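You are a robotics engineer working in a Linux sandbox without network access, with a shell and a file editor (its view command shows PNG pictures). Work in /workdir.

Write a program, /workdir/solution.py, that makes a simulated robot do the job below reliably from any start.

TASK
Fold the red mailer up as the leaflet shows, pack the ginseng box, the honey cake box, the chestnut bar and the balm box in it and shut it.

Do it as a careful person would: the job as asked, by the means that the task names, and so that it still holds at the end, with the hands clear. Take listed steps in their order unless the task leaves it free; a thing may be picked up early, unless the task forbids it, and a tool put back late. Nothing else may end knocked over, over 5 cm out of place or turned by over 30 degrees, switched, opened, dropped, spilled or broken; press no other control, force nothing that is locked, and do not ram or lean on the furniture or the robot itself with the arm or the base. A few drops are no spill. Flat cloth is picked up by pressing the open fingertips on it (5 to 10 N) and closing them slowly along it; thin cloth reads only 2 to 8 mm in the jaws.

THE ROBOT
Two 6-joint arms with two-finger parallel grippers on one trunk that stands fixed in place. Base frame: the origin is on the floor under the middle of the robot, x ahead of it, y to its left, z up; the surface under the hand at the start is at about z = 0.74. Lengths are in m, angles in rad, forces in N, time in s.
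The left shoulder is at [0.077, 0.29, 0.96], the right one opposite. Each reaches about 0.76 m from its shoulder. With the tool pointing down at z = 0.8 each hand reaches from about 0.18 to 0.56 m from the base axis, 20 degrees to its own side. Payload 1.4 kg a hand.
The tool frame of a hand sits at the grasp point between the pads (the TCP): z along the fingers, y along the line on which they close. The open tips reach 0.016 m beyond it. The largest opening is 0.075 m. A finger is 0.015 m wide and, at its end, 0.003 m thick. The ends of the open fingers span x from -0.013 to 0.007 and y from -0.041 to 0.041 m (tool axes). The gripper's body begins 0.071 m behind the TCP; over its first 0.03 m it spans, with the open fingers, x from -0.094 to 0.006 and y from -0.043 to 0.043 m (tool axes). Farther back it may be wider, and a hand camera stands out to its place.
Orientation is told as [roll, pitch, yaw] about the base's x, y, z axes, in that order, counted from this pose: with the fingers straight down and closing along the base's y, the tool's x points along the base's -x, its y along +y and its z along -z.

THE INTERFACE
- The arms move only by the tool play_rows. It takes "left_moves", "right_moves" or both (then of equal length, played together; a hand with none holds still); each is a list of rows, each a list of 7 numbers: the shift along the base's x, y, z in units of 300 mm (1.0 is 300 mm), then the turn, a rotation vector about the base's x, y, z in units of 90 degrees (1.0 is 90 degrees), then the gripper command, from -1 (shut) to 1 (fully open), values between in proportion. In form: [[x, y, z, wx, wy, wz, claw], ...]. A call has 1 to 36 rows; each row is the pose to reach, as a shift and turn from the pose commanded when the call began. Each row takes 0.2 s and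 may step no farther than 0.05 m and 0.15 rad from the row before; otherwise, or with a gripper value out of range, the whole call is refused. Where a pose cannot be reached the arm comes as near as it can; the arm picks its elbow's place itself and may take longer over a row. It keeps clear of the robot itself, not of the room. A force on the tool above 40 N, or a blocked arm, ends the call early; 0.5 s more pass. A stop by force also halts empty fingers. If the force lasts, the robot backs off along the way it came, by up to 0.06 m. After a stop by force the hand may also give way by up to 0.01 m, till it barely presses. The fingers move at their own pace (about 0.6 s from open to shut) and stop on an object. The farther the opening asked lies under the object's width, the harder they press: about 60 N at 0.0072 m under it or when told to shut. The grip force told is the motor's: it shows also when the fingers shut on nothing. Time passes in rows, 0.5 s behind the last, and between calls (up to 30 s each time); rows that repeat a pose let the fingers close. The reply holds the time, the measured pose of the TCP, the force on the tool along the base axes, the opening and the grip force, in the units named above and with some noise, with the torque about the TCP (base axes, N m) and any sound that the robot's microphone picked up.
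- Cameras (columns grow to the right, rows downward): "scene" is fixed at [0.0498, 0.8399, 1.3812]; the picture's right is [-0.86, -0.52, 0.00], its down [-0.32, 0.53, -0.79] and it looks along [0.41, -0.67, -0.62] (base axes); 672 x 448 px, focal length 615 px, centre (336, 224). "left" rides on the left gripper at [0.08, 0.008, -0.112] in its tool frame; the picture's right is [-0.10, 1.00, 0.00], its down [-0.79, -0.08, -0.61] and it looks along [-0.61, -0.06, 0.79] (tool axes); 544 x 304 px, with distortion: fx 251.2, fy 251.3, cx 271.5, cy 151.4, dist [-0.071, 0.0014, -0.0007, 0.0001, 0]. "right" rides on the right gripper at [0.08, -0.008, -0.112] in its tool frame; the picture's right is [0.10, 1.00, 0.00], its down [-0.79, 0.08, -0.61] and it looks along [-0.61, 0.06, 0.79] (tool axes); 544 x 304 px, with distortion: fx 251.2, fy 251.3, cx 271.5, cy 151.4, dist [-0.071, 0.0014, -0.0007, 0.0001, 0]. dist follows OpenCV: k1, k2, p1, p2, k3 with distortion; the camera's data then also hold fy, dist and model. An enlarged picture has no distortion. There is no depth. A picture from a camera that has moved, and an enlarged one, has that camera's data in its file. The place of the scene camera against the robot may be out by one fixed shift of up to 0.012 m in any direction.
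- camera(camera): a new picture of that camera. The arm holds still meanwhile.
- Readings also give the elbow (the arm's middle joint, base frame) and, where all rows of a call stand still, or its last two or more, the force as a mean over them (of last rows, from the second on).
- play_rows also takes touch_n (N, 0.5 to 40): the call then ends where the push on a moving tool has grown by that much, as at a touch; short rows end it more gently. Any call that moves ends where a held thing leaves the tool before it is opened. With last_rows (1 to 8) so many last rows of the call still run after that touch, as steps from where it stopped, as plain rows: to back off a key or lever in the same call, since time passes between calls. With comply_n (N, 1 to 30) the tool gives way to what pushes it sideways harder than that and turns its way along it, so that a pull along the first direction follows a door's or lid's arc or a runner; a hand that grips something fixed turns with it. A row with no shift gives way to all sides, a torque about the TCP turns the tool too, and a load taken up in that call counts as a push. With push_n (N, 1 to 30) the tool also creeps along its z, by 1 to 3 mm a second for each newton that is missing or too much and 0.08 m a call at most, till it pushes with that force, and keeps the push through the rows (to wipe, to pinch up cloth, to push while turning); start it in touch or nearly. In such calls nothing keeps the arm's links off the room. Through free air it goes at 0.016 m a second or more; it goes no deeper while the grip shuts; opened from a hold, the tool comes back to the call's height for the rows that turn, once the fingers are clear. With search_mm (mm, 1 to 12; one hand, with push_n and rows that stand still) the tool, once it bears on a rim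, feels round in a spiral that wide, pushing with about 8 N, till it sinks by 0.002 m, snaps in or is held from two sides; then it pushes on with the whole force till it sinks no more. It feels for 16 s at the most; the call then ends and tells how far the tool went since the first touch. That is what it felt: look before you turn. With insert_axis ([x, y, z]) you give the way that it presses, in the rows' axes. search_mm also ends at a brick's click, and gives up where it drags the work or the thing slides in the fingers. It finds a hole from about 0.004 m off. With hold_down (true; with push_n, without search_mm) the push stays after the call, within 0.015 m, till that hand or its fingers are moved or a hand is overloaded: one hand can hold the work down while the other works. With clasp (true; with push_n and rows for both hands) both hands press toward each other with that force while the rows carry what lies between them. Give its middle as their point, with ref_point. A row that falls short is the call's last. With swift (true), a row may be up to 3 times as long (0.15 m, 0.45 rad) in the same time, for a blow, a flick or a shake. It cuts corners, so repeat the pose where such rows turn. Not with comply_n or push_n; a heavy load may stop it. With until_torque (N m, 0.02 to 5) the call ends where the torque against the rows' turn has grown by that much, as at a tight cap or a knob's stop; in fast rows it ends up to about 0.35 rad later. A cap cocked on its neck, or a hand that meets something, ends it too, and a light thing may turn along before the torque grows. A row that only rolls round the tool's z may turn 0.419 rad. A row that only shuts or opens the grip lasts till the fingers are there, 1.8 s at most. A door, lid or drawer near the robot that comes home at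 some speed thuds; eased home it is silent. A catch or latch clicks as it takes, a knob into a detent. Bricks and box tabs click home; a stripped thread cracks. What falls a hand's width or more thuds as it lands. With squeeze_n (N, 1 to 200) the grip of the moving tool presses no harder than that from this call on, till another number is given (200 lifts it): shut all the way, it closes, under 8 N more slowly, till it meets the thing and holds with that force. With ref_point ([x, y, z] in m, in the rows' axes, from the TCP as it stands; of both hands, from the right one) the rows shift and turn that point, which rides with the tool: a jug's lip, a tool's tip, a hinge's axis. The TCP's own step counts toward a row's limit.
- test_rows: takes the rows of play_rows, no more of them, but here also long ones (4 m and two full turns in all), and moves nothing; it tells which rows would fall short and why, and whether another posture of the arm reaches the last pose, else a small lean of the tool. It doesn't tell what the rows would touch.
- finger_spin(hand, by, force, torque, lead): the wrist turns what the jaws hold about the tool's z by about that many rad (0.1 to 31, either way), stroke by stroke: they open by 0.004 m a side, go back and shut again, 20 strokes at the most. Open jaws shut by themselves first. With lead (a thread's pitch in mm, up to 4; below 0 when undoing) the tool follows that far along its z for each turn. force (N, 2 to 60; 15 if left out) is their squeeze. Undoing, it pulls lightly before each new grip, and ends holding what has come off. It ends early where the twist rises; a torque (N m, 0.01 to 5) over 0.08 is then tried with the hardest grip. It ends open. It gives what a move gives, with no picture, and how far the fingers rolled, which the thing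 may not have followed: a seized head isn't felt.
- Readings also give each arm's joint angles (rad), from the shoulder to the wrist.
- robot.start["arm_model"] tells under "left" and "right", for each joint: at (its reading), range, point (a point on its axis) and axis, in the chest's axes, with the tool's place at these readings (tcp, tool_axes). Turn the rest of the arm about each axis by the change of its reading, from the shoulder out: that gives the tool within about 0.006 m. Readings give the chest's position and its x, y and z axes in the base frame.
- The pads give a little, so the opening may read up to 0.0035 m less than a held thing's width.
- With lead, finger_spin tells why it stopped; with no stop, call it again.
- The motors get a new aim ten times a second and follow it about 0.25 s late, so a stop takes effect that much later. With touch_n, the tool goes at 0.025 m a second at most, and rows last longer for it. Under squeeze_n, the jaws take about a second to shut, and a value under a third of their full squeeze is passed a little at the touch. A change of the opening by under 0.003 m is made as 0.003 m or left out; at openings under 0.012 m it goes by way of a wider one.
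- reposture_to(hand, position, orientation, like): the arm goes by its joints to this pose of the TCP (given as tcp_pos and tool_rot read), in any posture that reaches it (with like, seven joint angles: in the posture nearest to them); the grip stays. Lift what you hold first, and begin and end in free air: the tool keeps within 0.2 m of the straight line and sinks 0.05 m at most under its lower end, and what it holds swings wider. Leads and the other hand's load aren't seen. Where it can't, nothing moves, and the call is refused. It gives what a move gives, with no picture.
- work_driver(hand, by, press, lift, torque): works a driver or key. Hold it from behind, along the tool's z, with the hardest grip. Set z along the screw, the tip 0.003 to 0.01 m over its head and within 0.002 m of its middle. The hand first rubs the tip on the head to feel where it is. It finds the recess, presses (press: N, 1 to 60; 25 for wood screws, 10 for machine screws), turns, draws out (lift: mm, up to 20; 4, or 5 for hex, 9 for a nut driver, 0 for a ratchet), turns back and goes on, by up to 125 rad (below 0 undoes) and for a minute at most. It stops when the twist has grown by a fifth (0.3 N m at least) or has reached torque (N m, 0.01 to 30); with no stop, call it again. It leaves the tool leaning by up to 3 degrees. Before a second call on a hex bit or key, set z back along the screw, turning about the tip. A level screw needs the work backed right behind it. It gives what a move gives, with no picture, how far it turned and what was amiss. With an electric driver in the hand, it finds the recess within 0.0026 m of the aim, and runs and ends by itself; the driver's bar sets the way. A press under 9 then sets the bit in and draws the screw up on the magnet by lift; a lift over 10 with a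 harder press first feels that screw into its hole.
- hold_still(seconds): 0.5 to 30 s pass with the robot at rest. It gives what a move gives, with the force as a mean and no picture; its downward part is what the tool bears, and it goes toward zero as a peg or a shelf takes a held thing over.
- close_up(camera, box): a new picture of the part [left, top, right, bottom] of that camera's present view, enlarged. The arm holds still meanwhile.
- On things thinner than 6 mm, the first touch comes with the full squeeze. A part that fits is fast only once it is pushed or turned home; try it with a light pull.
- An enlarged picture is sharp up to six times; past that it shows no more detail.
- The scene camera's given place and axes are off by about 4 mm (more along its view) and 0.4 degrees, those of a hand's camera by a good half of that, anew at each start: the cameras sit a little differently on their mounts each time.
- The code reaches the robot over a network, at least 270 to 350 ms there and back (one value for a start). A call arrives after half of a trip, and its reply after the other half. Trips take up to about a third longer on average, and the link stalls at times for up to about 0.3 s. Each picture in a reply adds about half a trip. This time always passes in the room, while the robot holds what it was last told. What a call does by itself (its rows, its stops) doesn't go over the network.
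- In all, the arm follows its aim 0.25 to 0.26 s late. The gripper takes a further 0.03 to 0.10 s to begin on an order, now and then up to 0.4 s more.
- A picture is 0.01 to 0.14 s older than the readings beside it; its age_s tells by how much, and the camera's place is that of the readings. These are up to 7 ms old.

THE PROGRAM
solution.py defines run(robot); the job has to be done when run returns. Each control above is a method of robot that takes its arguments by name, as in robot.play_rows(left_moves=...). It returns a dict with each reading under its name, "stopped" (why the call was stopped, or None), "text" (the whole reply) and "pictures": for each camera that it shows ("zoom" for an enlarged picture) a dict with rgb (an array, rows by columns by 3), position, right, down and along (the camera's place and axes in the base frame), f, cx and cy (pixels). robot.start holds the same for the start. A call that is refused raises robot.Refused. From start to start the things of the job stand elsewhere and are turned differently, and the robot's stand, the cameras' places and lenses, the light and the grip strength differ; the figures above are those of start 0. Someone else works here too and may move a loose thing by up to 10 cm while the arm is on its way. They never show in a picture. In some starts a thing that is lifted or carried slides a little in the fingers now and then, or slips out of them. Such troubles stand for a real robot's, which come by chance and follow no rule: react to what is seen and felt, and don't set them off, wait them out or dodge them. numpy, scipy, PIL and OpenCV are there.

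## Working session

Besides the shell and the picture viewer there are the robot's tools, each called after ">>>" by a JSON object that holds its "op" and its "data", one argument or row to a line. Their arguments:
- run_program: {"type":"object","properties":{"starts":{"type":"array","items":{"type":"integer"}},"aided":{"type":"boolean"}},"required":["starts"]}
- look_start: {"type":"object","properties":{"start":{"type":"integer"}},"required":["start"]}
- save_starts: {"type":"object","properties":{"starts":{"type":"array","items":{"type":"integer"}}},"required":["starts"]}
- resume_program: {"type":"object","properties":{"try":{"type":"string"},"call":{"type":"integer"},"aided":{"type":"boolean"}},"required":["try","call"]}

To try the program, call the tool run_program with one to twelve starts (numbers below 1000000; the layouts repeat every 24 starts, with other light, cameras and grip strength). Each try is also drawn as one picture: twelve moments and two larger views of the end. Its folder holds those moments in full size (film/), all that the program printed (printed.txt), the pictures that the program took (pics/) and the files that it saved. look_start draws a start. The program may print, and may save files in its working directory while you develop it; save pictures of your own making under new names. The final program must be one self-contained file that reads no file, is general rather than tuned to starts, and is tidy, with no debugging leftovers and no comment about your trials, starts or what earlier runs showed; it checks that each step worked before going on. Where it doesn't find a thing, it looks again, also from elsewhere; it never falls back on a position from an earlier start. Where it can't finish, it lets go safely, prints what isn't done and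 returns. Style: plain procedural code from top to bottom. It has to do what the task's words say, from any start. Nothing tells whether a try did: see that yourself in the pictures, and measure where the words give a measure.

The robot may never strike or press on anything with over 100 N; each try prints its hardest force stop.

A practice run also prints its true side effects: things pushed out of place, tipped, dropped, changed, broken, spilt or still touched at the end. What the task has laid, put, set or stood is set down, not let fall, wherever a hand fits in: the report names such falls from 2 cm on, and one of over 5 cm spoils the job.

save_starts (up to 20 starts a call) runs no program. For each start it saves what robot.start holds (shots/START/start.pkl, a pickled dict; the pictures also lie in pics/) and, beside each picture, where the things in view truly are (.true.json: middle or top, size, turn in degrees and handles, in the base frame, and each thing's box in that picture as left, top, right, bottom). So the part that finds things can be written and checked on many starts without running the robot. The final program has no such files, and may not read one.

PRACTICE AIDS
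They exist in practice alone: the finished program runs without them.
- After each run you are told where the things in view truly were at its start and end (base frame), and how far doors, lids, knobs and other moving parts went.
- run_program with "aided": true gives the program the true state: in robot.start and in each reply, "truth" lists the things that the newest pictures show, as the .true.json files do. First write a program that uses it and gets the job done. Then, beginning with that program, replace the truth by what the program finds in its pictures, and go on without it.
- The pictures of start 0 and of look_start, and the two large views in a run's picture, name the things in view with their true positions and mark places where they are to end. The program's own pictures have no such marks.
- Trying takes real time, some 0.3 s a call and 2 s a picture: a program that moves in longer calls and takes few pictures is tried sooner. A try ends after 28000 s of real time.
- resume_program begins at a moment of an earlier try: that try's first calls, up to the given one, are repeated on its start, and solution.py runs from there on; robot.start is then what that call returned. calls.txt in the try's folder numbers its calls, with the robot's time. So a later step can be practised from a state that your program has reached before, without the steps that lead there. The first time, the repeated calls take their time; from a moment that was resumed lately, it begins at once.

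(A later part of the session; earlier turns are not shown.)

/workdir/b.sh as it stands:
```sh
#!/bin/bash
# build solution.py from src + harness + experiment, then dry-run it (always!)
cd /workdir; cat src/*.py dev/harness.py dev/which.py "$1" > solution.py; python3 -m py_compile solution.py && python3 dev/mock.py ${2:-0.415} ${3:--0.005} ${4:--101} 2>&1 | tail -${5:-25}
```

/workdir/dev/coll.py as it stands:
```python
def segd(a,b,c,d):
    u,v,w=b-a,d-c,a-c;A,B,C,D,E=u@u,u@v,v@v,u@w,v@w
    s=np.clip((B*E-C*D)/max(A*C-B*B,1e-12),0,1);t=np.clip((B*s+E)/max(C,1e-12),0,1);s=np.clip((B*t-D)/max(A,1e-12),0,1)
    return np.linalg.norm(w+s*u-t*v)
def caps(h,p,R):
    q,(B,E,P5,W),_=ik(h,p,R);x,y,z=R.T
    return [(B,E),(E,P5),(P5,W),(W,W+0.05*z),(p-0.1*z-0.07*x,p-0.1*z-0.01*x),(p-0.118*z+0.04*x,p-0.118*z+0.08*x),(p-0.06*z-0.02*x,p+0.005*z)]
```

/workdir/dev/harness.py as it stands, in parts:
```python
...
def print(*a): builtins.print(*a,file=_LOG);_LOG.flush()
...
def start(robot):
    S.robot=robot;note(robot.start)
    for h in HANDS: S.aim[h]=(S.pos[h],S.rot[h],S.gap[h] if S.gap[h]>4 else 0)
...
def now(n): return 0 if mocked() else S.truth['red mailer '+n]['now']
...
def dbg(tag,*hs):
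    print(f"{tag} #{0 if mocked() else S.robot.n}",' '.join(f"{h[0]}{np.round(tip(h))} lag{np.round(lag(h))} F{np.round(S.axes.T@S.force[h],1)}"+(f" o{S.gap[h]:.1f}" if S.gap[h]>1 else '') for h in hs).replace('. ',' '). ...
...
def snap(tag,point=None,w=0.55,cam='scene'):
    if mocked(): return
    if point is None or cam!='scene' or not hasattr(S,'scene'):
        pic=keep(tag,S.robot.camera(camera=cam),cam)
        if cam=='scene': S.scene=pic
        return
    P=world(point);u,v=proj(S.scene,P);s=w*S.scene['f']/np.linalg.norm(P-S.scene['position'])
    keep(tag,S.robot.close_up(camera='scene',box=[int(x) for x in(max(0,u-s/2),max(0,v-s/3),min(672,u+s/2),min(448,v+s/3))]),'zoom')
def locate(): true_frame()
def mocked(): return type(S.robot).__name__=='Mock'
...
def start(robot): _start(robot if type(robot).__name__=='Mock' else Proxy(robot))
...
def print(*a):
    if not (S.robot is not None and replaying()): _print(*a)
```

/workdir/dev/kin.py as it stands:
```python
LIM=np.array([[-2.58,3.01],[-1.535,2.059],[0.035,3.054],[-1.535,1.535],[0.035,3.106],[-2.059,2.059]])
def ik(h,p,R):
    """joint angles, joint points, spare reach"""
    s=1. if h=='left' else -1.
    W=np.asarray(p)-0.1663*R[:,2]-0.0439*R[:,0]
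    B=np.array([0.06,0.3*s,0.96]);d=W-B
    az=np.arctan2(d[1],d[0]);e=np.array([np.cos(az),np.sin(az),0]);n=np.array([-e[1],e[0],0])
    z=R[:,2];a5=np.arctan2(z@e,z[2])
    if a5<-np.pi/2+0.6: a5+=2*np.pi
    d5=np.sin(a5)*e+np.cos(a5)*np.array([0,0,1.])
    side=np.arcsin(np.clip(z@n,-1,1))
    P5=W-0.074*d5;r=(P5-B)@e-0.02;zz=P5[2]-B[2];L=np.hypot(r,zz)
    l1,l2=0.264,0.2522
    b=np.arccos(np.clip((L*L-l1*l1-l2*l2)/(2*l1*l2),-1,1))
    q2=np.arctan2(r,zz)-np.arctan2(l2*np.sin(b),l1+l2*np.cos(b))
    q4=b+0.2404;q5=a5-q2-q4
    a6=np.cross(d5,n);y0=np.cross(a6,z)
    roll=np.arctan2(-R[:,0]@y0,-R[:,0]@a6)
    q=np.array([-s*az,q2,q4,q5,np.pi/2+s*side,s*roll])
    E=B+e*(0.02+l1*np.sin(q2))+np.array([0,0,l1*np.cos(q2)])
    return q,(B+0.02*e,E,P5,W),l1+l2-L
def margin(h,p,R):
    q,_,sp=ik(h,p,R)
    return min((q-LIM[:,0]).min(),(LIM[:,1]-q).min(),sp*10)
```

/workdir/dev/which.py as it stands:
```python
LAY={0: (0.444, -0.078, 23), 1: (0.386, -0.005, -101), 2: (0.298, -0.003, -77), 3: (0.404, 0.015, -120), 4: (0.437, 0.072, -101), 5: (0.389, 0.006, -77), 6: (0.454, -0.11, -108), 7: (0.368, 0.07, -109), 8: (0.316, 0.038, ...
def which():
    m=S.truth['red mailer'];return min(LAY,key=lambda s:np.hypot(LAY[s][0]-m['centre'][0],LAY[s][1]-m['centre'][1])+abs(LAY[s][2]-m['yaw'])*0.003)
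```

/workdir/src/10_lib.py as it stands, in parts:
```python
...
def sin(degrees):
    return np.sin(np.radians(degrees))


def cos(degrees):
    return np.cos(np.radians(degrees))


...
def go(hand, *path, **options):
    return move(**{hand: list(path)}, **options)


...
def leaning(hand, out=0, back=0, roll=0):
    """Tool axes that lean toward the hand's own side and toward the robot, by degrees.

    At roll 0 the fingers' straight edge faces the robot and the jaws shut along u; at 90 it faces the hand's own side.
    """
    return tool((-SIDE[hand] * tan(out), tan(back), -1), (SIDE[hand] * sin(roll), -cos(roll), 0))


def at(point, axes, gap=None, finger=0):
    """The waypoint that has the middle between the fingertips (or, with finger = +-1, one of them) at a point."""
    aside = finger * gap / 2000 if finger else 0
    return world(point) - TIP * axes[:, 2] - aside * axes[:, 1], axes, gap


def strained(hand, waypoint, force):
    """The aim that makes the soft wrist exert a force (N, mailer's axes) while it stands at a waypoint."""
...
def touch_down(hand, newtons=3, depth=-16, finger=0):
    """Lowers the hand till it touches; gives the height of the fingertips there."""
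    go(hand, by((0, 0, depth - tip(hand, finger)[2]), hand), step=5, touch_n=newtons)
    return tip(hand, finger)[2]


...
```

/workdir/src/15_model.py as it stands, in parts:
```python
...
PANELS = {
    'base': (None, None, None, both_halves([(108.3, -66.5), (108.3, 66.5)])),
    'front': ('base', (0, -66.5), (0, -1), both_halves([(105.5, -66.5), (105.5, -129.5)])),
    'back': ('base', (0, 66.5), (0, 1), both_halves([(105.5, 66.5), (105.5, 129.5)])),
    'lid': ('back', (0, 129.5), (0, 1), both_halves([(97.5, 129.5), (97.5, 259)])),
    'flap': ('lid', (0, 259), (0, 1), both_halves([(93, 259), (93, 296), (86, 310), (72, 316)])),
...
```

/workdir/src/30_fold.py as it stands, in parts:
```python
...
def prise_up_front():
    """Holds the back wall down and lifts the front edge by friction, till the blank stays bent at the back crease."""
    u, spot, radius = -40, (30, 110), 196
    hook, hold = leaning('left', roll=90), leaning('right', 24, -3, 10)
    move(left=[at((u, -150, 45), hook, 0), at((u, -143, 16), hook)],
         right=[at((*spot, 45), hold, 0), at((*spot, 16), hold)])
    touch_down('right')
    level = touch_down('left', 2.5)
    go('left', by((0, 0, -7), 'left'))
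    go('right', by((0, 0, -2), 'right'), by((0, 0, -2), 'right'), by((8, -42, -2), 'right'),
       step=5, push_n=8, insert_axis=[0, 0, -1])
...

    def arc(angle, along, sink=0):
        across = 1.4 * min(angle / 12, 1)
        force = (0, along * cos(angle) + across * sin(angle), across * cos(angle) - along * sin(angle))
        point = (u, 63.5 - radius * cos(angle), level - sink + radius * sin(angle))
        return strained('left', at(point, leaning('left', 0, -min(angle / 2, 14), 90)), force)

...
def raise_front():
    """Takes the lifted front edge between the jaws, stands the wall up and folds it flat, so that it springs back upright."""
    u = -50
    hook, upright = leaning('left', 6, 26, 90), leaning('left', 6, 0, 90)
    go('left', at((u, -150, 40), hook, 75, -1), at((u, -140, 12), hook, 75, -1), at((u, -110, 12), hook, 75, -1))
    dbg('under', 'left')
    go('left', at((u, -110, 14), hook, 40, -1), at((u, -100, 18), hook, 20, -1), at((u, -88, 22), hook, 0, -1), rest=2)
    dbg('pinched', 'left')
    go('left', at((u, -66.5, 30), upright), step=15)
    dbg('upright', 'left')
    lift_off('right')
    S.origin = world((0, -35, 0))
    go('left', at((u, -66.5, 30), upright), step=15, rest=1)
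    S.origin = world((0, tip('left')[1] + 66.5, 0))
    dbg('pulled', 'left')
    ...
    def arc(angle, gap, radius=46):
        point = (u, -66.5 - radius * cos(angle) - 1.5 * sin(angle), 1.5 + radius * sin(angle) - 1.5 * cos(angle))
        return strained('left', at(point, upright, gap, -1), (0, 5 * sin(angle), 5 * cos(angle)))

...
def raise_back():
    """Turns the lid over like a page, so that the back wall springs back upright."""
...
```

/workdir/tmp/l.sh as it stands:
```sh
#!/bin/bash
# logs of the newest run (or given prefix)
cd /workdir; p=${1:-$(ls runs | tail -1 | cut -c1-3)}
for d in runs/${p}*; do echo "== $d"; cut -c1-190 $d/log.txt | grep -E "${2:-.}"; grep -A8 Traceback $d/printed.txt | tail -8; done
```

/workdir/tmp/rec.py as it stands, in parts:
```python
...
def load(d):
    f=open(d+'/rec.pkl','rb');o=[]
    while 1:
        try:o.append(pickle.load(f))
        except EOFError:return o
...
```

>>> {"op": "run_program", "data": {
  "starts": [9,13],
  "aided": true
}}

```text
start 9: the program ran to its end; ended at 117 s after 43 calls; force stops 0; side effects: none; picture: runs/034_start9/film.png
truly, at the start (base frame, m): red mailer middle [0.415, -0.005, 0.741], turned -101.0 degrees; ginseng box middle [0.297, 0.29, 0.749], turned 129.0 degrees; red mailer inside top [0.419, -0.006, 0.743], turned -101.0 degrees; honey cake box middle [0.5, 0.316, 0.749], turned 163.0 degrees; chestnut bar middle [0.397, -0.38, 0.748], turned -159.0 degrees; balm box middle [0.519, -0.28, 0.749], turned -86.0 degrees; red mailer left front ear middle [0.345, 0.145, 0.741], turned to -0.0 degrees (shut 90.0, open 0.0); red mailer left wall top middle [0.448, 0.166, 0.741], turned to 0.0 degrees (shut 90.0, open 0.0); red mailer left outer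 wall middle [0.441, 0.132, 0.741], turned to 0.0 degrees (shut 90.0, open 0.0); red mailer left inner wall middle [0.454, 0.2, 0.741], turned to 0.0 degrees (shut 90.0, open 0.0); red mailer right front ear middle [0.295, -0.12, 0.741], turned to -0.0 degrees (shut 90.0, open 0.0); red mailer right wall top middle [0.382, -0.177, 0.741], turned to 0.0 degrees (shut 90.0, open 0.0); red mailer right outer wall middle [0.389, -0.143, 0.741], turned to 0.0 degrees (shut 90.0, open 0.0); red mailer right inner wall middle [0.376, -0.211, 0.741], turned to 0.0 degrees (shut 90.0, open 0.0); red mailer front wall middle [0.319, 0.013, 0.741], turned to 0.0 degrees (shut 90.0, open 0.0); red mailer left back ear middle [0.535, 0.109, 0.741], turned to 0.0 degrees (shut 90.0, open 0.0)
truly, at the end (base frame, m): red mailer middle [0.404, 0.017, 0.742], turned -103.0 degrees; ginseng box middle [0.297, 0.29, 0.749], turned 129.0 degrees; red mailer inside top [0.408, 0.016, 0.743], turned -103.0 degrees; honey cake box middle [0.5, 0.316, 0.749], turned 163.0 degrees; chestnut bar middle [0.397, -0.38, 0.748], turned -159.0 degrees; balm box middle [0.519, -0.28, 0.749], turned -86.0 degrees; red mailer right inner wall middle [0.357, -0.187, 0.742], turned to -0.0 degrees (shut 90.0, open 0.0); red mailer left front ear middle [0.34, 0.17, 0.742], turned to 0.2 degrees (shut 90.0, open 0.0); red mailer left inner wall middle [0.45, 0.221, 0.742], turned to 0.1 degrees (shut 90.0, open 0.0); red mailer right wall top middle [0.365, -0.154, 0.742], turned to -0.0 degrees (shut 90.0, open 0.0); red mailer left wall top middle [0.443, 0.187, 0.742], turned to -0.1 degrees (shut 90.0, open 0.0); red mailer left outer wall middle [0.435, 0.153, 0.742], turned to 0.0 degrees (shut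 90.0, open 0.0); red mailer right outer wall middle [0.373, -0.12, 0.742], turned to 0.0 degrees (shut 90.0, open 0.0); red mailer right front ear middle [0.28, -0.093, 0.742], turned to 0.0 degrees (shut 90.0, open 0.0); red mailer right back ear middle [0.468, -0.136, 0.743], turned to 0.2 degrees (shut 90.0, open 0.0); red mailer front wall middle [0.309, 0.038, 0.742], turned to 0.1 degrees (shut 90.0, open 0.0)
truly, parts that move: red mailer left front ear turns from 90 (shut) to 0 (open) degrees: -0 at the start, -0.1 to 0.2 on the way, 0.2 at the end; red mailer left wall top turns from 90 (shut) to 0 (open) degrees: 0 at the start, -0.1 to 0 on the way, -0.1 at the end; red mailer left outer wall turns from 90 (shut) to 0 (open) degrees: 0 at the start, 0 to 0.8 on the way, 0 at the end; red mailer left inner wall turns from 90 (shut) to 0 (open) degrees: 0 at the start, 0 to 0.2 on the way, 0.1 at the end; red mailer right front ear turns from 90 (shut) to 0 (open) degrees: -0 at the start, -0.1 to -0 on the way, 0 at the end; red mailer right wall top turns from 90 (shut) to 0 (open) degrees: 0 at the start, 0 to 0 on the way, -0 at the end; red mailer right outer wall turns from 90 (shut) to 0 (open) degrees: 0 at the start, 0 to 1.1 on the way, 0 at the end; red mailer right inner wall turns from 90 (shut) to 0 (open) degrees: 0 at the start, 0 to 0 on the way, -0 at the end

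start 13: the program ran to its end; ended at 118 s after 43 calls; force stops 0; side effects: none; picture: runs/034_start13/film.png
truly, at the start (base frame, m): red mailer middle [0.409, -0.024, 0.741], turned -96.0 degrees; ginseng box middle [0.357, 0.38, 0.749], turned 17.0 degrees; red mailer inside top [0.412, -0.024, 0.743], turned -96.0 degrees; honey cake box middle [0.482, 0.359, 0.749], turned -44.0 degrees; chestnut bar middle [0.397, -0.418, 0.748], turned -82.0 degrees; balm box middle [0.484, -0.366, 0.749], turned -136.0 degrees; red mailer left front ear middle [0.326, 0.12, 0.741], turned to -0.0 degrees (shut 90.0, open 0.0); red mailer left outer wall middle [0.423, 0.115, 0.741], turned to 0.0 degrees (shut 90.0, open 0.0); red mailer front wall middle [0.311, -0.014, 0.741], turned to 0.0 degrees (shut 90.0, open 0.0); red mailer left wall top middle [0.426, 0.15, 0.741], turned to 0.0 degrees (shut 90.0, open 0.0); red mailer right front ear middle [0.299, -0.148, 0.741], turned to -0.0 degrees (shut 90.0, open 0.0); red mailer left inner wall middle [0.43, 0.184, 0.741], turned to 0.0 degrees (shut 90.0, open 0.0); red mailer right outer wall middle [0.394, -0.163, 0.741], turned to 0.0 degrees (shut 90.0, open 0.0); red mailer right wall top middle [0.391, -0.198, 0.741], turned to 0.0 degrees (shut 90.0, open 0.0); red mailer right inner wall middle [0.387, -0.232, 0.741], turned to 0.0 degrees (shut 90.0, open 0.0); red mailer left back ear middle [0.518, 0.1, 0.741], turned to 0.0 degrees (shut 90.0, open 0.0)
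truly, at the end (base frame, m): red mailer middle [0.393, -0.016, 0.742], turned -97.0 degrees; ginseng box middle [0.357, 0.38, 0.749], turned 17.0 degrees; red mailer inside top [0.397, -0.016, 0.743], turned -97.0 degrees; honey cake box middle [0.482, 0.359, 0.749], turned -44.0 degrees; chestnut bar middle [0.397, -0.418, 0.748], turned -82.0 degrees; balm box middle [0.484, -0.366, 0.749], turned -136.0 degrees; red mailer right inner wall middle [0.367, -0.223, 0.742], turned to -0.0 degrees (shut 90.0, open 0.0); red mailer right wall top middle [0.372, -0.189, 0.742], turned to -0.0 degrees (shut 90.0, open 0.0); red mailer left inner wall middle [0.418, 0.192, 0.742], turned to 0.3 degrees (shut 90.0, open 0.0); red mailer right outer wall middle [0.376, -0.155, 0.742], turned to 0.1 degrees (shut 90.0, open 0.0); red mailer right front ear middle [0.28, -0.138, 0.742], turned to 0.0 degrees (shut 90.0, open 0.0); red mailer left front ear middle [0.313, 0.13, 0.742], turned to 0.0 degrees (shut 90.0, open 0.0); red mailer left wall top middle [0.414, 0.158, 0.742], turned to -0.3 degrees (shut 90.0, open 0.0); red mailer right back ear middle [0.472, -0.161, 0.744], turned to 0.1 degrees (shut 90.0, open 0.0); red mailer left outer wall middle [0.409, 0.123, 0.742], turned to 0.0 degrees (shut 90.0, open 0.0); green lead middle [0.397, -0.625, 0.743]
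truly, parts that move: red mailer left front ear turns from 90 (shut) to 0 (open) degrees: -0 at the start, -0.1 to -0 on the way, 0 at the end; red mailer left outer wall turns from 90 (shut) to 0 (open) degrees: 0 at the start, 0 to 0.1 on the way, 0 at the end; red mailer front wall turns from 90 (shut) to 0 (open) degrees: 0 at the start, 0 to 5.7 on the way, 0.2 at the end; red mailer left wall top turns from 90 (shut) to 0 (open) degrees: 0 at the start, -0.3 to 0 on the way, -0.3 at the end; red mailer right front ear turns from 90 (shut) to 0 (open) degrees: -0 at the start, -0.1 to -0 on the way, 0 at the end; red mailer left inner wall turns from 90 (shut) to 0 (open) degrees: 0 at the start, 0 to 0.3 on the way, 0.3 at the end; red mailer right outer wall turns from 90 (shut) to 0 (open) degrees: 0 at the start, 0 to 1 on the way, 0.1 at the end; red mailer right wall top turns from 90 (shut) to 0 (open) degrees: 0 at the start, 0 to 0 on the way, -0 at the end
```

```bash
cd /workdir && tmp/l.sh
```

```text
== runs/034_start13
held #6 l[ -40 -132  -1] lag[ 0 -0 -5] F[ 0 -2.3 14.2] r[27 98 -2] lag[ 11 -18  2] F[ 7.1 4 23.2]  |M[-4. -5.  2.] -97
18 #8 l[ -39 -120  59] lag[ 9 28 -2] F[-1.4 -7.5 0.3] bw=15 fw=6 row=1 |M[-5. -2. 19.] -97 tilt15
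38 #9 l[-31 -71 116] lag[-2 1 0] F[-1.6 -1  0.4] bw=2 |M[-5. -5.  4.] -97 tilt2
released #10 l[ -46 -134  72] lag[ 0 -0 0] F[ 1  1 -0.4] bw=2 |M[-5. -5.  4.] -97 tilt2
under #11 l[-52 -77 27] lag[2 1 2] F[-1.3 -0.9 0.6] o74.5 bw=2 |M[-5. -5.  4.] -97 tilt2
pinched #12 l[-50 -87 23] lag[ 0 -1 -1] F[ 0.9 -0.4 -0.3] bw=2 |M[-5. -5.  4.] -97 tilt2
upright #13 l[-51 -67 31] lag[ 1 0 -1] F[-0.3 -1.2 1.1] bw=2 |M[-5. -5.  4.] -97 tilt2
pulled #15 l[-51 -67 30] lag[1 1 0] F[0.4 0.5 0.8] bw=2 |M[-5. 31.  2.] -97
opened #19 l[-42 -44 35] lag[-2 2 -1] F[-1 -0.5 -0.3] o12.1 bw=3 |M[-6. 31.  1.] -97
flat #20 l[-48  8  9] lag[ 1 1 -0] F[ 0.2 -0.5 0.8] o55.4 r[71 23 1] lag[1 1 1] F[ 8.1 2.4 20.7] bw=3 |M[-6. 31.  1.] -97
front #22 l[-52 -68 99] lag[2 2 1] F[ 0.5 0.8 -1.1] o55.4 bw=3 |M[-7. 30.  1.] -97
holding #27 l[-82 -17 -4] lag[ 0 0 -0] F[-3.2 -6.6 19.3] bw=4 |M[0. 0. 1.] -97
   !! right hand out of reach, approached as far as the arm can: row 3 (row 3: the arm can't take that pose from this posture; short by 0.013 m and 0.0 rad)
under #28 r[176 202 39] lag[0 0 0] F[-0.2 0.2 -0.1] bw=4 |M[0. 0. 1.] -97
pass1 #30 l[-81 -17 -4] lag[-0 0 -0] F[-5.4 -8 22.7] r[ 99 24 132] lag[1 2 2] F[0.5 0.4 0.1] bw=4 |M[0. 0. 1.] -97
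rest1 #32 r[102 161 100] lag[-2 2 2] F[ 0.3 -2.9 -0.1] bw=4 |M[-0.  1.  1.] -97
pass2 #37 l[-203  -1  1] lag[-1 1 1] F[-5.5 0.2 22.5] r[ 93 -32 49] lag[-3 1 3] F[ 0.5 -0.3 0.6]  |M[1. 1. 2.] -97
rest2 #40 r[191 103 118] lag[-1 3 1] F[-0.8 -1.9 -0.2]  |M[1. 1. 2.] -97
end #43   |M[1. 1. 2.] -97
== runs/034_start9
held #6 l[ -42 -132  0] lag[ 0 -0 -5] F[ 2 -0.9 16 ] r[ 24 102 -4] lag[ 13 -24  2] F[ 9.7 3.8 24.2]  |M[-5.  0.  2.] -102
18 #8 l[ -44 -119  61] lag[14 30 -3] F[-1.1 -6.6 -0.8] bw=16 fw=6 row=1 |M[-5.  2. 20.] -102 tilt16
38 #9 l[-33 -68 115] lag[-0 -0 2] F[ 0.1 -0.5 0.2] bw=2 |M[-7. -1.  3.] -102 tilt2
released #10 l[ -46 -136  72] lag[ 0 -0 2] F[ 0.4 -0.3 -0.8] bw=2 |M[-7. -1.  3.] -102 tilt2
under #11 l[-52 -76 27] lag[ 2 -0 1] F[-1.1 -0  0.2] o74.9  |M[-8. -2.  2.] -102 tilt1
pinched #12 l[-52 -89 22] lag[2 1 0] F[-0.4 0.7 0.5] bw=1 |M[-8. -2.  3.] -102 tilt1
upright #13 l[-52 -67 30] lag[2 0 0] F[-1.5 -1.5 0.8] bw=1 |M[-8. -2.  3.] -102 tilt1
pulled #15 l[-50 -66 29] lag[ 0 -1 1] F[0.6 0.9 0.1] bw=2 |M[-13.  32.   3.] -102 tilt2
opened #19 l[-43 -39 33] lag[-1 -1 1] F[-0.5 -0.9 0.2] o11.9 bw=3 |M[-15.  31.   1.] -102
flat #20 l[-48 11  9] lag[ 0 -1 -0] F[-0 -0.5 -0.4] o54.7 r[65 23 -2] lag[3 2 2] F[ 9.2 1.5 20 ] bw=3 |M[-16.  31.   1.] -102
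front #22 l[-49 -65 99] lag[-1 -1 1] F[ 0.9 0.6 -1.3] o54.7 bw=3 |M[-17.  31.   1.] -102
holding #27 l[-81 -15  7] lag[0 1 1] F[-1.9 -4.2 20.3] bw=3 |M[0. 0. 1.] -103
under #28 r[124 211 10] lag[ 1 -1 -1] F[ 0.7 -1 -0.6] bw=3 |M[0. 0. 1.] -103
pass1 #30 l[-80 -15  7] lag[-0 1 1] F[-2.2 -4.1 23.1] r[ 99 29 134] lag[ 1 -3 1] F[ 0  0.4 -0.9] bw=3 |M[0. 0. 1.] -103
rest1 #32 r[ 96 164 101] lag[ 4 -1 1] F[ 1.1 -2.4 0.8] bw=3 |M[0. 0. 1.] -103
pass2 #37 l[-205  -2  -2] lag[-2 1 2] F[-4.6 1.3 21.3] r[ 86 -30 54] lag[ 4 -1 -2] F[ 0.7 0.4 -0.1]  |M[0. 0. 2.] -103
rest2 #40 r[188 110 116] lag[ 2 -3 3] F[-0  0.1 0.2]  |M[0. 0. 2.] -103
end #43   |M[0. 0. 2.] -103
```

```bash
cd /workdir && python3 - <<'E'
s=open('src/30_fold.py').read()
a=s.index("    def arc(angle, along, sink=0):");b=s.index("    dbg('under', 'left')")
s=s[:a]+'''    def arc(angle, along, axes, gap=0, ahead=0, sink=0):
        across = 1.4 * min(angle / 12, 1)
        force = (0, along * cos(angle) + across * sin(angle), across * cos(angle) - along * sin(angle))
        point = (u, 63.5 - (radius - ahead) * cos(angle), level - sink + (radius - ahead) * sin(angle))
        return strained('left', at(point, axes, gap, -1), force)

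    go('left', arc(0, 8, hook, sink=7), step=12)
    go('left', *[arc(angle, 8, leaning('left', 0, -angle / 2, 90)) for angle in (2, 4, 7, 10, 14, 17, 20)], step=6, rest=10)
    dbg('20', 'left')
    go('left', arc(10, 7, leaning('left', 0, -5, 90)), arc(3, 5, hook), arc(3, 0, hook, ahead=-15), step=12)
    dbg('down', 'left')

    scoop = leaning('left', 0, 26, 90)
    go('left', at((u, -150, 40), scoop, 20, -1), at((u, -140, 14), scoop, 75, -1))
    level = touch_down('left', 2.5, finger=-1)
    go('left', arc(0, 5, scoop, 75, sink=-1), step=12, rest=1)
    dbg('scoop', 'left')
    go('left', *[arc(angle, 5, scoop, 75) for angle in (1, 2, 4, 7, 10)], step=6)
    dbg('10', 'left')
    go('left', *[arc(angle, 3, scoop, 75, ahead=10) for angle in (20, 30, 38)], step=12, rest=5)
    dbg('38', 'left')
    go('left', *[arc(angle, 0, scoop, 75, ahead=24) for angle in (30, 20, 10, 5)], step=20)


def raise_front():
    """Takes the lifted front edge between the jaws, stands the wall up and folds it flat, so that it springs back upright."""
    u = -50
    hook, upright = leaning('left', 6, 26, 90), leaning('left', 6, 0, 90)
'''+s[b:]
s=s.replace("u, spot, radius = -40,","u, spot, radius = -50,")
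s=s.replace("go('left', at((u, -110, 14), hook, 40, -1), at(","go('left', at((u, -108, 16), hook, 40, -1), at(")
open('src/30_fold.py','w').write(s)
E
cat > dev/r6.py <<'E'
def run(robot):
    start(robot);locate()
    prise_up_front();raise_front();locate()
    if not mocked() and now('front wall')<45: return
    raise_back();snap('end');dbg('end')
E
./b.sh dev/r6.py
```

```text
(0.415, -0.005, -101.0)
  scoop: slab=2(l2)
  under: rreach=-5
  pass1: rreach=-2
  time 122
```

```bash
cd /workdir && sed -i "s|scoop = leaning('left', 0, 26, 90)|scoop = leaning('left', 0, 24, 90)|; s|at((u, -150, 40), scoop, 20, -1)|at((u, -146, 40), scoop, 20, -1)|" src/30_fold.py && ./b.sh dev/r6.py
```

```text
(0.415, -0.005, -101.0)
  under: rreach=-5
  pass1: rreach=-2
  time 122
```

>>> {"op": "run_program", "data": {
  "starts": [9,13],
  "aided": true
}}

```text
start 9: the program ran to its end; ended at 129 s after 47 calls; force stops 0; side effects: none; picture: runs/035_start9/film.png
truly, at the start (base frame, m): red mailer middle [0.415, -0.005, 0.741], turned -101.0 degrees; ginseng box middle [0.297, 0.29, 0.749], turned 129.0 degrees; red mailer inside top [0.419, -0.006, 0.743], turned -101.0 degrees; honey cake box middle [0.5, 0.316, 0.749], turned 163.0 degrees; chestnut bar middle [0.397, -0.38, 0.748], turned -159.0 degrees; balm box middle [0.519, -0.28, 0.749], turned -86.0 degrees; red mailer left front ear middle [0.345, 0.145, 0.741], turned to -0.0 degrees (shut 90.0, open 0.0); red mailer left wall top middle [0.448, 0.166, 0.741], turned to 0.0 degrees (shut 90.0, open 0.0); red mailer left outer wall middle [0.441, 0.132, 0.741], turned to 0.0 degrees (shut 90.0, open 0.0); red mailer left inner wall middle [0.454, 0.2, 0.741], turned to 0.0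 degrees (shut 90.0, open 0.0); red mailer right front ear middle [0.295, -0.12, 0.741], turned to -0.0 degrees (shut 90.0, open 0.0); red mailer right wall top middle [0.382, -0.177, 0.741], turned to 0.0 degrees (shut 90.0, open 0.0); red mailer right outer wall middle [0.389, -0.143, 0.741], turned to 0.0 degrees (shut 90.0, open 0.0); red mailer right inner wall middle [0.376, -0.211, 0.741], turned to 0.0 degrees (shut 90.0, open 0.0); red mailer front wall middle [0.319, 0.013, 0.741], turned to 0.0 degrees (shut 90.0, open 0.0); red mailer left back ear middle [0.535, 0.109, 0.741], turned to 0.0 degrees (shut 90.0, open 0.0)
truly, at the end (base frame, m): red mailer middle [0.424, 0.014, 0.747], turned -110.0 degrees; ginseng box middle [0.297, 0.29, 0.749], turned 129.0 degrees; red mailer inside top [0.428, 0.012, 0.748], turned -110.0 degrees; honey cake box middle [0.5, 0.316, 0.749], turned 163.0 degrees; chestnut bar middle [0.397, -0.38, 0.748], turned -159.0 degrees; balm box middle [0.519, -0.28, 0.749], turned -86.0 degrees; red mailer left front ear middle [0.402, 0.164, 0.783], turned to -7.3 degrees (shut 90.0, open 0.0); red mailer right inner wall middle [0.353, -0.183, 0.747], turned to -0.0 degrees (shut 90.0, open 0.0); red mailer right wall top middle [0.364, -0.151, 0.747], turned to -0.0 degrees (shut 90.0, open 0.0); red mailer right front ear middle [0.311, -0.089, 0.783], turned to -7.3 degrees (shut 90.0, open 0.0); red mailer left inner wall middle [0.495, 0.211, 0.747], turned to 0.1 degrees (shut 90.0, open 0.0); red mailer right outer wall middle [0.376, -0.118, 0.747], turned to 0.0 degrees (shut 90.0, open 0.0); red mailer left wall top middle [0.483, 0.178, 0.747], turned to -0.2 degrees (shut 90.0, open 0.0); red mailer left outer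 wall middle [0.471, 0.145, 0.747], turned to 0.0 degrees (shut 90.0, open 0.0); red mailer right back ear middle [0.469, -0.146, 0.742], turned to 0.4 degrees (shut 90.0, open 0.0); red mailer front wall middle [0.36, 0.037, 0.784], turned to 83.1 degrees (shut 90.0, open 0.0)
truly, parts that move: red mailer left front ear turns from 90 (shut) to 0 (open) degrees: -0 at the start, -21 to -0 on the way, -7.3 at the end; red mailer left wall top turns from 90 (shut) to 0 (open) degrees: 0 at the start, -0.2 to 0 on the way, -0.2 at the end; red mailer left outer wall turns from 90 (shut) to 0 (open) degrees: 0 at the start, 0 to 1.6 on the way, 0 at the end; red mailer left inner wall turns from 90 (shut) to 0 (open) degrees: 0 at the start, 0 to 0.2 on the way, 0.1 at the end; red mailer right front ear turns from 90 (shut) to 0 (open) degrees: -0 at the start, -21 to -0 on the way, -7.3 at the end; red mailer right wall top turns from 90 (shut) to 0 (open) degrees: 0 at the start, 0 to 0 on the way, -0 at the end; red mailer right outer wall turns from 90 (shut) to 0 (open) degrees: 0 at the start, 0 to 1.9 on the way, 0 at the end; red mailer right inner wall turns from 90 (shut) to 0 (open) degrees: 0 at the start, 0 to 0 on the way, -0 at the end

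start 13: the program ran to its end; ended at 128 s after 47 calls; force stops 1, the hardest at 40 N; side effects: none; picture: runs/035_start13/film.png
truly, at the start (base frame, m): red mailer middle [0.409, -0.024, 0.741], turned -96.0 degrees; ginseng box middle [0.357, 0.38, 0.749], turned 17.0 degrees; red mailer inside top [0.412, -0.024, 0.743], turned -96.0 degrees; honey cake box middle [0.482, 0.359, 0.749], turned -44.0 degrees; chestnut bar middle [0.397, -0.418, 0.748], turned -82.0 degrees; balm box middle [0.484, -0.366, 0.749], turned -136.0 degrees; red mailer left front ear middle [0.326, 0.12, 0.741], turned to -0.0 degrees (shut 90.0, open 0.0); red mailer left outer wall middle [0.423, 0.115, 0.741], turned to 0.0 degrees (shut 90.0, open 0.0); red mailer front wall middle [0.311, -0.014, 0.741], turned to 0.0 degrees (shut 90.0, open 0.0); red mailer left wall top middle [0.426, 0.15, 0.741], turned to 0.0 degrees (shut 90.0, open 0.0); red mailer right front ear middle [0.299, -0.148, 0.741], turned to -0.0 degrees (shut 90.0, open 0.0); red mailer left inner wall middle [0.43, 0.184, 0.741], turned to 0.0 degrees (shut 90.0, open 0.0); red mailer right outer wall middle [0.394, -0.163, 0.741], turned to 0.0 degrees (shut 90.0, open 0.0); red mailer right wall top middle [0.391, -0.198, 0.741], turned to 0.0 degrees (shut 90.0, open 0.0); red mailer right inner wall middle [0.387, -0.232, 0.741], turned to 0.0 degrees (shut 90.0, open 0.0); red mailer left back ear middle [0.518, 0.1, 0.741], turned to 0.0 degrees (shut 90.0, open 0.0)
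truly, at the end (base frame, m): red mailer middle [0.4, -0.009, 0.749], turned -95.0 degrees; ginseng box middle [0.357, 0.38, 0.749], turned 17.0 degrees; red mailer inside top [0.404, -0.009, 0.75], turned -95.0 degrees; honey cake box middle [0.482, 0.359, 0.749], turned -44.0 degrees; chestnut bar middle [0.397, -0.418, 0.748], turned -82.0 degrees; balm box middle [0.484, -0.366, 0.749], turned -136.0 degrees; red mailer right inner wall middle [0.381, -0.217, 0.749], turned to -0.0 degrees (shut 90.0, open 0.0); red mailer right front ear middle [0.313, -0.135, 0.787], turned to -21.6 degrees (shut 90.0, open 0.0); red mailer right wall top middle [0.384, -0.183, 0.749], turned to -0.0 degrees (shut 90.0, open 0.0); red mailer left front ear middle [0.336, 0.13, 0.787], turned to -21.6 degrees (shut 90.0, open 0.0); red mailer left inner wall middle [0.418, 0.199, 0.749], turned to 0.2 degrees (shut 90.0, open 0.0); red mailer left wall top middle [0.415, 0.165, 0.749], turned to -0.2 degrees (shut 90.0, open 0.0); red mailer right outer wall middle [0.387, -0.148, 0.749], turned to 0.0 degrees (shut 90.0, open 0.0); red mailer left outer wall middle [0.412, 0.131, 0.749], turned to 0.0 degrees (shut 90.0, open 0.0); red mailer right back ear middle [0.484, -0.152, 0.742], turned to 0.3 degrees (shut 90.0, open 0.0); green lead middle [0.397, -0.625, 0.743]
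truly, parts that move: red mailer left front ear turns from 90 (shut) to 0 (open) degrees: -0 at the start, -48.9 to -0 on the way, -21.6 at the end; red mailer left outer wall turns from 90 (shut) to 0 (open) degrees: 0 at the start, 0 to 1.4 on the way, 0 at the end; red mailer front wall turns from 90 (shut) to 0 (open) degrees: 0 at the start, 0 to 152.4 on the way, 87 at the end; red mailer left wall top turns from 90 (shut) to 0 (open) degrees: 0 at the start, -0.2 to 0 on the way, -0.2 at the end; red mailer right front ear turns from 90 (shut) to 0 (open) degrees: -0 at the start, -48.9 to -0 on the way, -21.6 at the end; red mailer left inner wall turns from 90 (shut) to 0 (open) degrees: 0 at the start, 0 to 0.3 on the way, 0.2 at the end; red mailer right outer wall turns from 90 (shut) to 0 (open) degrees: 0 at the start, 0 to 1.8 on the way, 0 at the end; red mailer right wall top turns from 90 (shut) to 0 (open) degrees: 0 at the start, 0 to 0 on the way, -0 at the end
```

```bash
cd /workdir && tmp/l.sh
```

```text
== runs/035_start13
held #6 l[ -50 -132  -1] lag[ 1 -0 -6] F[ 1.3 -2.3 15.8] r[28 96 -1] lag[ 10 -17  3] F[ 7.4 4 23.2]  |M[-3. -7.  2.] -97
20 #8 l[ -49 -120  66] lag[ 9 31 -3] F[-0.3 -7.7 1.1] bw=16 fw=6 row=1 |M[-4. -4. 21.] -97 tilt17
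down #9 l[ -50 -147  11] lag[-0 0 1] F[ 0.1 -0.6 -0.4] bw=3 fw=1 row=1 |M[-4. -6.  5.] -97 tilt3
scoop #12 l[-46 -91 17] lag[1 6 3] F[ 0.9 -2.5 1.2] o74.9 bw=2 fw=1 row=1 |M[-4. -6.  4.] -97 tilt2
10 #13 l[-46 -87 50] lag[1 6 3] F[ 1.6 -1.4 -0.7] o74.9 bw=12 fw=2 row=1 |M[-4. -5. 15.] -97 tilt12
38 #14 l[-47 -50 127] lag[ 1 10 5] F[ 0.4 -4 -0.4] o74.9 bw=36 fw=5 row=1 |M[-4.  6. 41.] -97 tilt36
under #15 l[-50 -84 27] lag[ 0 11 3] F[ 0.5 -4.1 2.2] o74.9 bw=9 low=1 row=2 |M[-5. -6. 12.] -97 tilt9
pinched #16 l[-48 -85 26] lag[-2 -3 -4] F[ 0.4 -0.6 1.4] o2.3 fw=58 |M[-5. -8.  2.] -96 tilt1
upright #17 l[-48 -72 35] lag[-2 6 -5] F[-0.9 -3.1 8.2] o2.3 fw=86 |M[-5. -8.  1.] -96
pulled #19 l[-47 -66 34] lag[ -3 -12 -4] F[0.5 1.5 3.4] o2.3 bw=6 fw=82 |M[-7.  3.  1.] -96
opened #23 l[-51 -53 36] lag[ 7 11 -2] F[-1.8 -3.7 -0.1] o12.9 bw=6 fw=85 |M[-9.  6.  1.] -98
flat #24 l[-46 13 25] lag[ -1 -3 -16] F[ 0.4 -2.7 19.6] o54.6 r[64 25 0] lag[ 5 -2 2] F[ 7.6 2 23.5] bw=7 fw=146 lfe=-23 rfe=-23 |M[-13.  13.   1.] -101
front #26 l[-47 -55 103] lag[ -3 -12 -3] F[-0.1 0.3 -0.4] o54.6 bw=7 fw=87 lfe=-22 rfe=-22 |M[-14.  12.   1.] -101
   !! stopped in row 4 (left hand): the force on the tool passed its limit at 40 N (the readings are from after the stop); the commanded pose is n
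holding #31 l[-78 -1 -4] lag[0 0 0] F[-1.3 -1.5 5.9] bw=7 fw=87 lfe=-22 |M[0. 0. 1.] -102
under #32 r[128 212 13] lag[-3 -2 -4] F[ 1.1 -1.7 0.1] bw=7 fw=87 lfe=-22 |M[-1. 10.  1.] -95
pass1 #34 l[-79  0 -4] lag[ 0 -1 -0] F[-1.1 -0.1 3.3] r[100 29 138] lag[-0 -3 -4] F[ 0.2 1.2 -0.5] bw=7 fw=87 lfe=-22 rfe=-22 |M[-1. 10.  1.] -95
rest1 #36 r[100 164 105] lag[-0 -2 -3] F[-0.1 -2.8 0.7] bw=7 fw=87 lfe=-22 |M[-1. 10.  1.] -95
pass2 #41 l[-205  -6  3] lag[-0 1 1] F[-6.1 0.3 20.9] r[ 92 -29 54] lag[-2 -2 -2] F[1 0.2 1 ] fw=87 lfe=-22 rfe=-22 |M[-1. 10.  2.] -95
rest2 #44 r[190 106 120] lag[-0 1 -1] F[-1 -1.2 -0.1] lfe=-22 |M[-1. 10.  2.] -95
end #47  lfe=-22 rfe=-22 |M[-1. 11.  9.] -95 tilt6
== runs/035_start9
held #6 l[ -52 -132  0] lag[ 1 -0 -5] F[ 1 -1.9 16.1] r[ 24 101 -4] lag[ 12 -22  2] F[ 8.6 3.9 22.4]  |M[-5. -1.  2.] -101
20 #8 l[ -54 -116  68] lag[14 31 -4] F[-2.2 -7.4 0.8] bw=18 fw=6 row=1 |M[-5.  3. 22.] -101 tilt18
down #9 l[ -50 -147  10] lag[-0 -0 3] F[0.6 0.6 0.1] bw=2 row=1 |M[-5.  0.  4.] -101 tilt2
scoop #12 l[-47 -92 23] lag[2 9 4] F[-0.3 -2.6 0.6] o74.9 bw=2 row=1 |M[-6. -1.  4.] -101 tilt2
10 #13 l[-47 -88 56] lag[3 9 4] F[-0.5 -2.1 -1.8] o74.9 bw=12 fw=2 low=1 row=1 |M[-6.  1. 15.] -101 tilt12
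38 #14 l[-49 -52 130] lag[ 3 13 8] F[-0.5 -2.2 0.1] o74.9 bw=35 fw=5 low=1 row=1 |M[-6. 11. 40.] -102 tilt35
under #15 l[-51 -87 32] lag[ 1 15 4] F[ 0.4 -2.4 1.8] o74.9 bw=8 low=2 row=2 |M[-7. -0. 11.] -102 tilt8
pinched #16 l[ -53 -108  17] lag[ 3 20 5] F[ 1.9 -16.7 17.8] o20.2 fw=21 |M[-9.  0.  1.] -102
upright #17 l[-55 -72 42] lag[ 5  5 -12] F[-2.4 1.4 26.1] o3.2 fw=87 |M[-9.  0.  1.] -102
pulled #19 l[-52 -66 43] lag[ 2 -24 -13] F[-5  0 26.2] o2.5 bw=4 fw=83 |M[-9. 11.  1.] -102
opened #23 l[-56 -34 46] lag[ 12 -5 -11] F[-2.9 -4.1 -0.8] o12.2 bw=6 fw=89 |M[-14.  21.   1.] -107
flat #24 l[-50 29 30] lag[ 2 -19 -21] F[ 0.9 -0.6 14.9] o55.1 r[63 27 -3] lag[ 8 -3 2] F[ 8.4 2 22.6] bw=6 fw=142 lfe=-15 rfe=-15 |M[-17.  27.   1.] -110
front #26 l[-52 -43 110] lag[ 2 -24 -10] F[-1  0.4 -0.3] o55.1 bw=6 fw=83 lfe=-7 rfe=-7 |M[-17.  27.   1.] -110
holding #31 l[-85  8  8] lag[-0 1 1] F[-1.4 -4.4 19.4] bw=6 fw=83 lfe=-7 |M[ 0. -1.  1.] -110
under #32 r[124 209 12] lag[ 1 1 -3] F[-1.7 1.5 0 ] bw=5 fw=83 lfe=-7 l=-1 |M[0. 0. 1.] -110
pass1 #34 l[-85  9  7] lag[-0 0 2] F[-0.9 -6.9 23.1] r[101 25 137] lag[-1 1 -3] F[ 0.1 1.4 -0.5] bw=5 fw=83 lfe=-7 rfe=-7 |M[0. 0. 1.] -110
rest1 #36 r[ 98 163 105] lag[ 2 -0 -3] F[ 0.2 -1 -0.2] bw=5 fw=83 lfe=-7 l=-1 |M[1. 1. 1.] -110
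pass2 #41 l[-203  0  -2] lag[-1 0 3] F[-5.9 2.8 23 ] r[ 87 -31 56] lag[ 3 -0 -4] F[ 0.8 -0.4 -0.2] fw=83 lfe=-7 rfe=-7 |M[1. 1. 2.] -110
rest2 #44 r[186 107 121] lag[ 4 -1 -3] F[ 1 -1  0.7] lfe=-7 |M[1. 1. 2.] -110
end #47  fw=83 lfe=-7 rfe=-7 |M[1. 1. 7.] -110 tilt5
```

```bash
cd /workdir
cat tmp/rec.py; python3 - <<'E'
import sys;sys.path.insert(0,'/workdir/tmp')
from rec import load
for d,ns in (('runs/035_start13',(19,30,31)),('runs/035_start9',(19,))):
    R=load(d)
    for n in ns: print(d,n,R[n][1]['stopped'],'|',[l[:260] for l in R[n][1]['text'].split('\n') if not any(k in l for k in ('truth','chest','joint'))][:3])
E
```

```text
import pickle,numpy as np
from scipy.spatial.transform import Rotation as Rot
DOWN=np.diag([-1.,1,-1])
def load(d):
    f=open(d+'/rec.pkl','rb');o=[]
    while 1:
        try:o.append(pickle.load(f))
        except EOFError:return o
def pose(r,h): return np.array(r[h+'_tcp_pos']),Rot.from_euler('xyz',r[h+'_tool_rot']).as_matrix()@DOWN
runs/035_start13 19 None | ['t: 43.9', 'left_tcp_pos: [0.3124, 0.0356, 0.7903]', 'left_tool_rot: [0.049, -0.107, -1.691]']
runs/035_start13 30 stopped in row 7 (left hand): the force on the tool changed by as much as was asked; the commanded pose now lies on the row's line, as far along as the tool got | ['t: 69.8', 'left_tcp_pos: [0.3983, 0.0765, 0.7516]', 'left_tool_rot: [0.241, -0.372, -1.85]']
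runs/035_start13 31 stopped in row 4 (left hand): the force on the tool passed its limit at 40 N (the readings are from after the stop); the commanded pose is now the measured one | ['t: 71.5', 'left_tcp_pos: [0.4008, 0.0757, 0.7504]', 'left_tool_rot: [0.253, -0.372, -1.852]']
runs/035_start9 19 None | ['t: 44.0', 'left_tcp_pos: [0.3354, 0.0647, 0.7988]', 'left_tool_rot: [0.101, -0.07, -1.815]']
```

```bash
cd /workdir && python3 - <<'E'
import sys;sys.path.insert(0,'/workdir/tmp')
from rec import load
R=load('runs/035_start9')
for n in (17,18,19): r=R[n][1];print(n,r['t'],r['left_tcp_pos'],r['left_ft_force'],[l[:300] for l in r['text'].split('\n') if not l.startswith(('left_','right_','chest','t:'))])
R=load('runs/035_start13')
for n in (29,30,31): r=R[n][1];print(n,r['t'],r['left_tcp_pos'],r['left_ft_force'])
print([k for k in r])
E
sed -n 17,21p runs/035_start9/calls.txt | cut -c1-400
```

```text
17 40.9 [0.3434, 0.0664, 0.7982] [1.8, 2.1, 26.1] ["left joints allow a turn about the tool's z of: [1.047, -3.142]"]
18 42.3 [0.3465, 0.0651, 0.799] [-2.2, -0.4, 29.5] ["right joints allow a turn about the tool's z of: [1.571, -2.443]"]
19 44.0 [0.3354, 0.0647, 0.7988] [1.0, 4.9, 26.2] ["left joints allow a turn about the tool's z of: [1.047, -3.142]"]
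29 67.5 [0.3987, 0.0784, 0.7779] [-0.5, 0.2, 0.9]
30 69.8 [0.3983, 0.0765, 0.7516] [0.0, -0.6, 0.7]
31 71.5 [0.4008, 0.0757, 0.7504] [-1.2, 1.6, 5.9]
['stopped', 'text', 't', 'left_tcp_pos', 'left_tool_rot', 'left_ft_force', 'left_mean force', 'left_torque', 'left_opening', 'left_finger_force', 'left_joint angles', 'left_elbow', 'right_tcp_pos', 'right_tool_rot', 'right_ft_force', 'right_mean force', 'right_torque', 'right_opening', 'right_finger_force', 'right_joint angles', 'right_elbow', "left joints allow a turn about the tool's z of", 'chest position', 'chest axes', 'stops so far', 'stopped in row 4 (left hand)', 'truth', 'pictures']
17 40.9 s play_rows
18 42.3 s play_rows
19 44.0 s play_rows
20 45.6 s play_rows
21 47.5 s play_rows
```

```bash
cd /workdir && python3 - <<'E'
import sys,numpy as np;sys.path.insert(0,'/workdir/tmp')
from rec import load
R=load('runs/035_start13')
for n in (6,10,11,12,17,18): r=R[n][1];print(n,r['right_tcp_pos'],r['right_ft_force'],r['right_tool_rot'])
for n in (19,20,21,22): r=R[n][1];print(n,r['left_tcp_pos'],r['left_ft_force'],r['right_tcp_pos'])
E
```

```text
6 [0.4889, -0.0681, 0.7526] [3.2, -7.8, 23.2] [0.489, -0.068, 0.038]
10 [0.4882, -0.0681, 0.7521] [3.6, -8.2, 23.8] [0.494, -0.064, 0.038]
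11 [0.4882, -0.068, 0.7521] [3.6, -8.3, 23.6] [0.494, -0.064, 0.038]
12 [0.4882, -0.0679, 0.7521] [2.8, -7.9, 23.7] [0.496, -0.064, 0.038]
17 [0.4867, -0.0661, 0.7518] [2.9, -9.3, 24.5] [0.504, -0.059, 0.037]
18 [0.4843, -0.0649, 0.7695] [0.1, -0.2, -0.4] [0.435, -0.007, 0.051]
19 [0.3124, 0.0356, 0.7903] [1.4, -0.7, 3.4] [0.4843, -0.0649, 0.7694]
20 [0.3116, 0.0361, 0.7904] [1.8, -1.6, 4.5] [0.39, -0.0998, 0.7731]
21 [0.3127, 0.0359, 0.7907] [-0.8, 0.7, 1.7] [0.3898, -0.0973, 0.7586]
22 [0.3127, 0.036, 0.7906] [-0.7, 1.3, -1.5] [0.3887, -0.0975, 0.7552]
```

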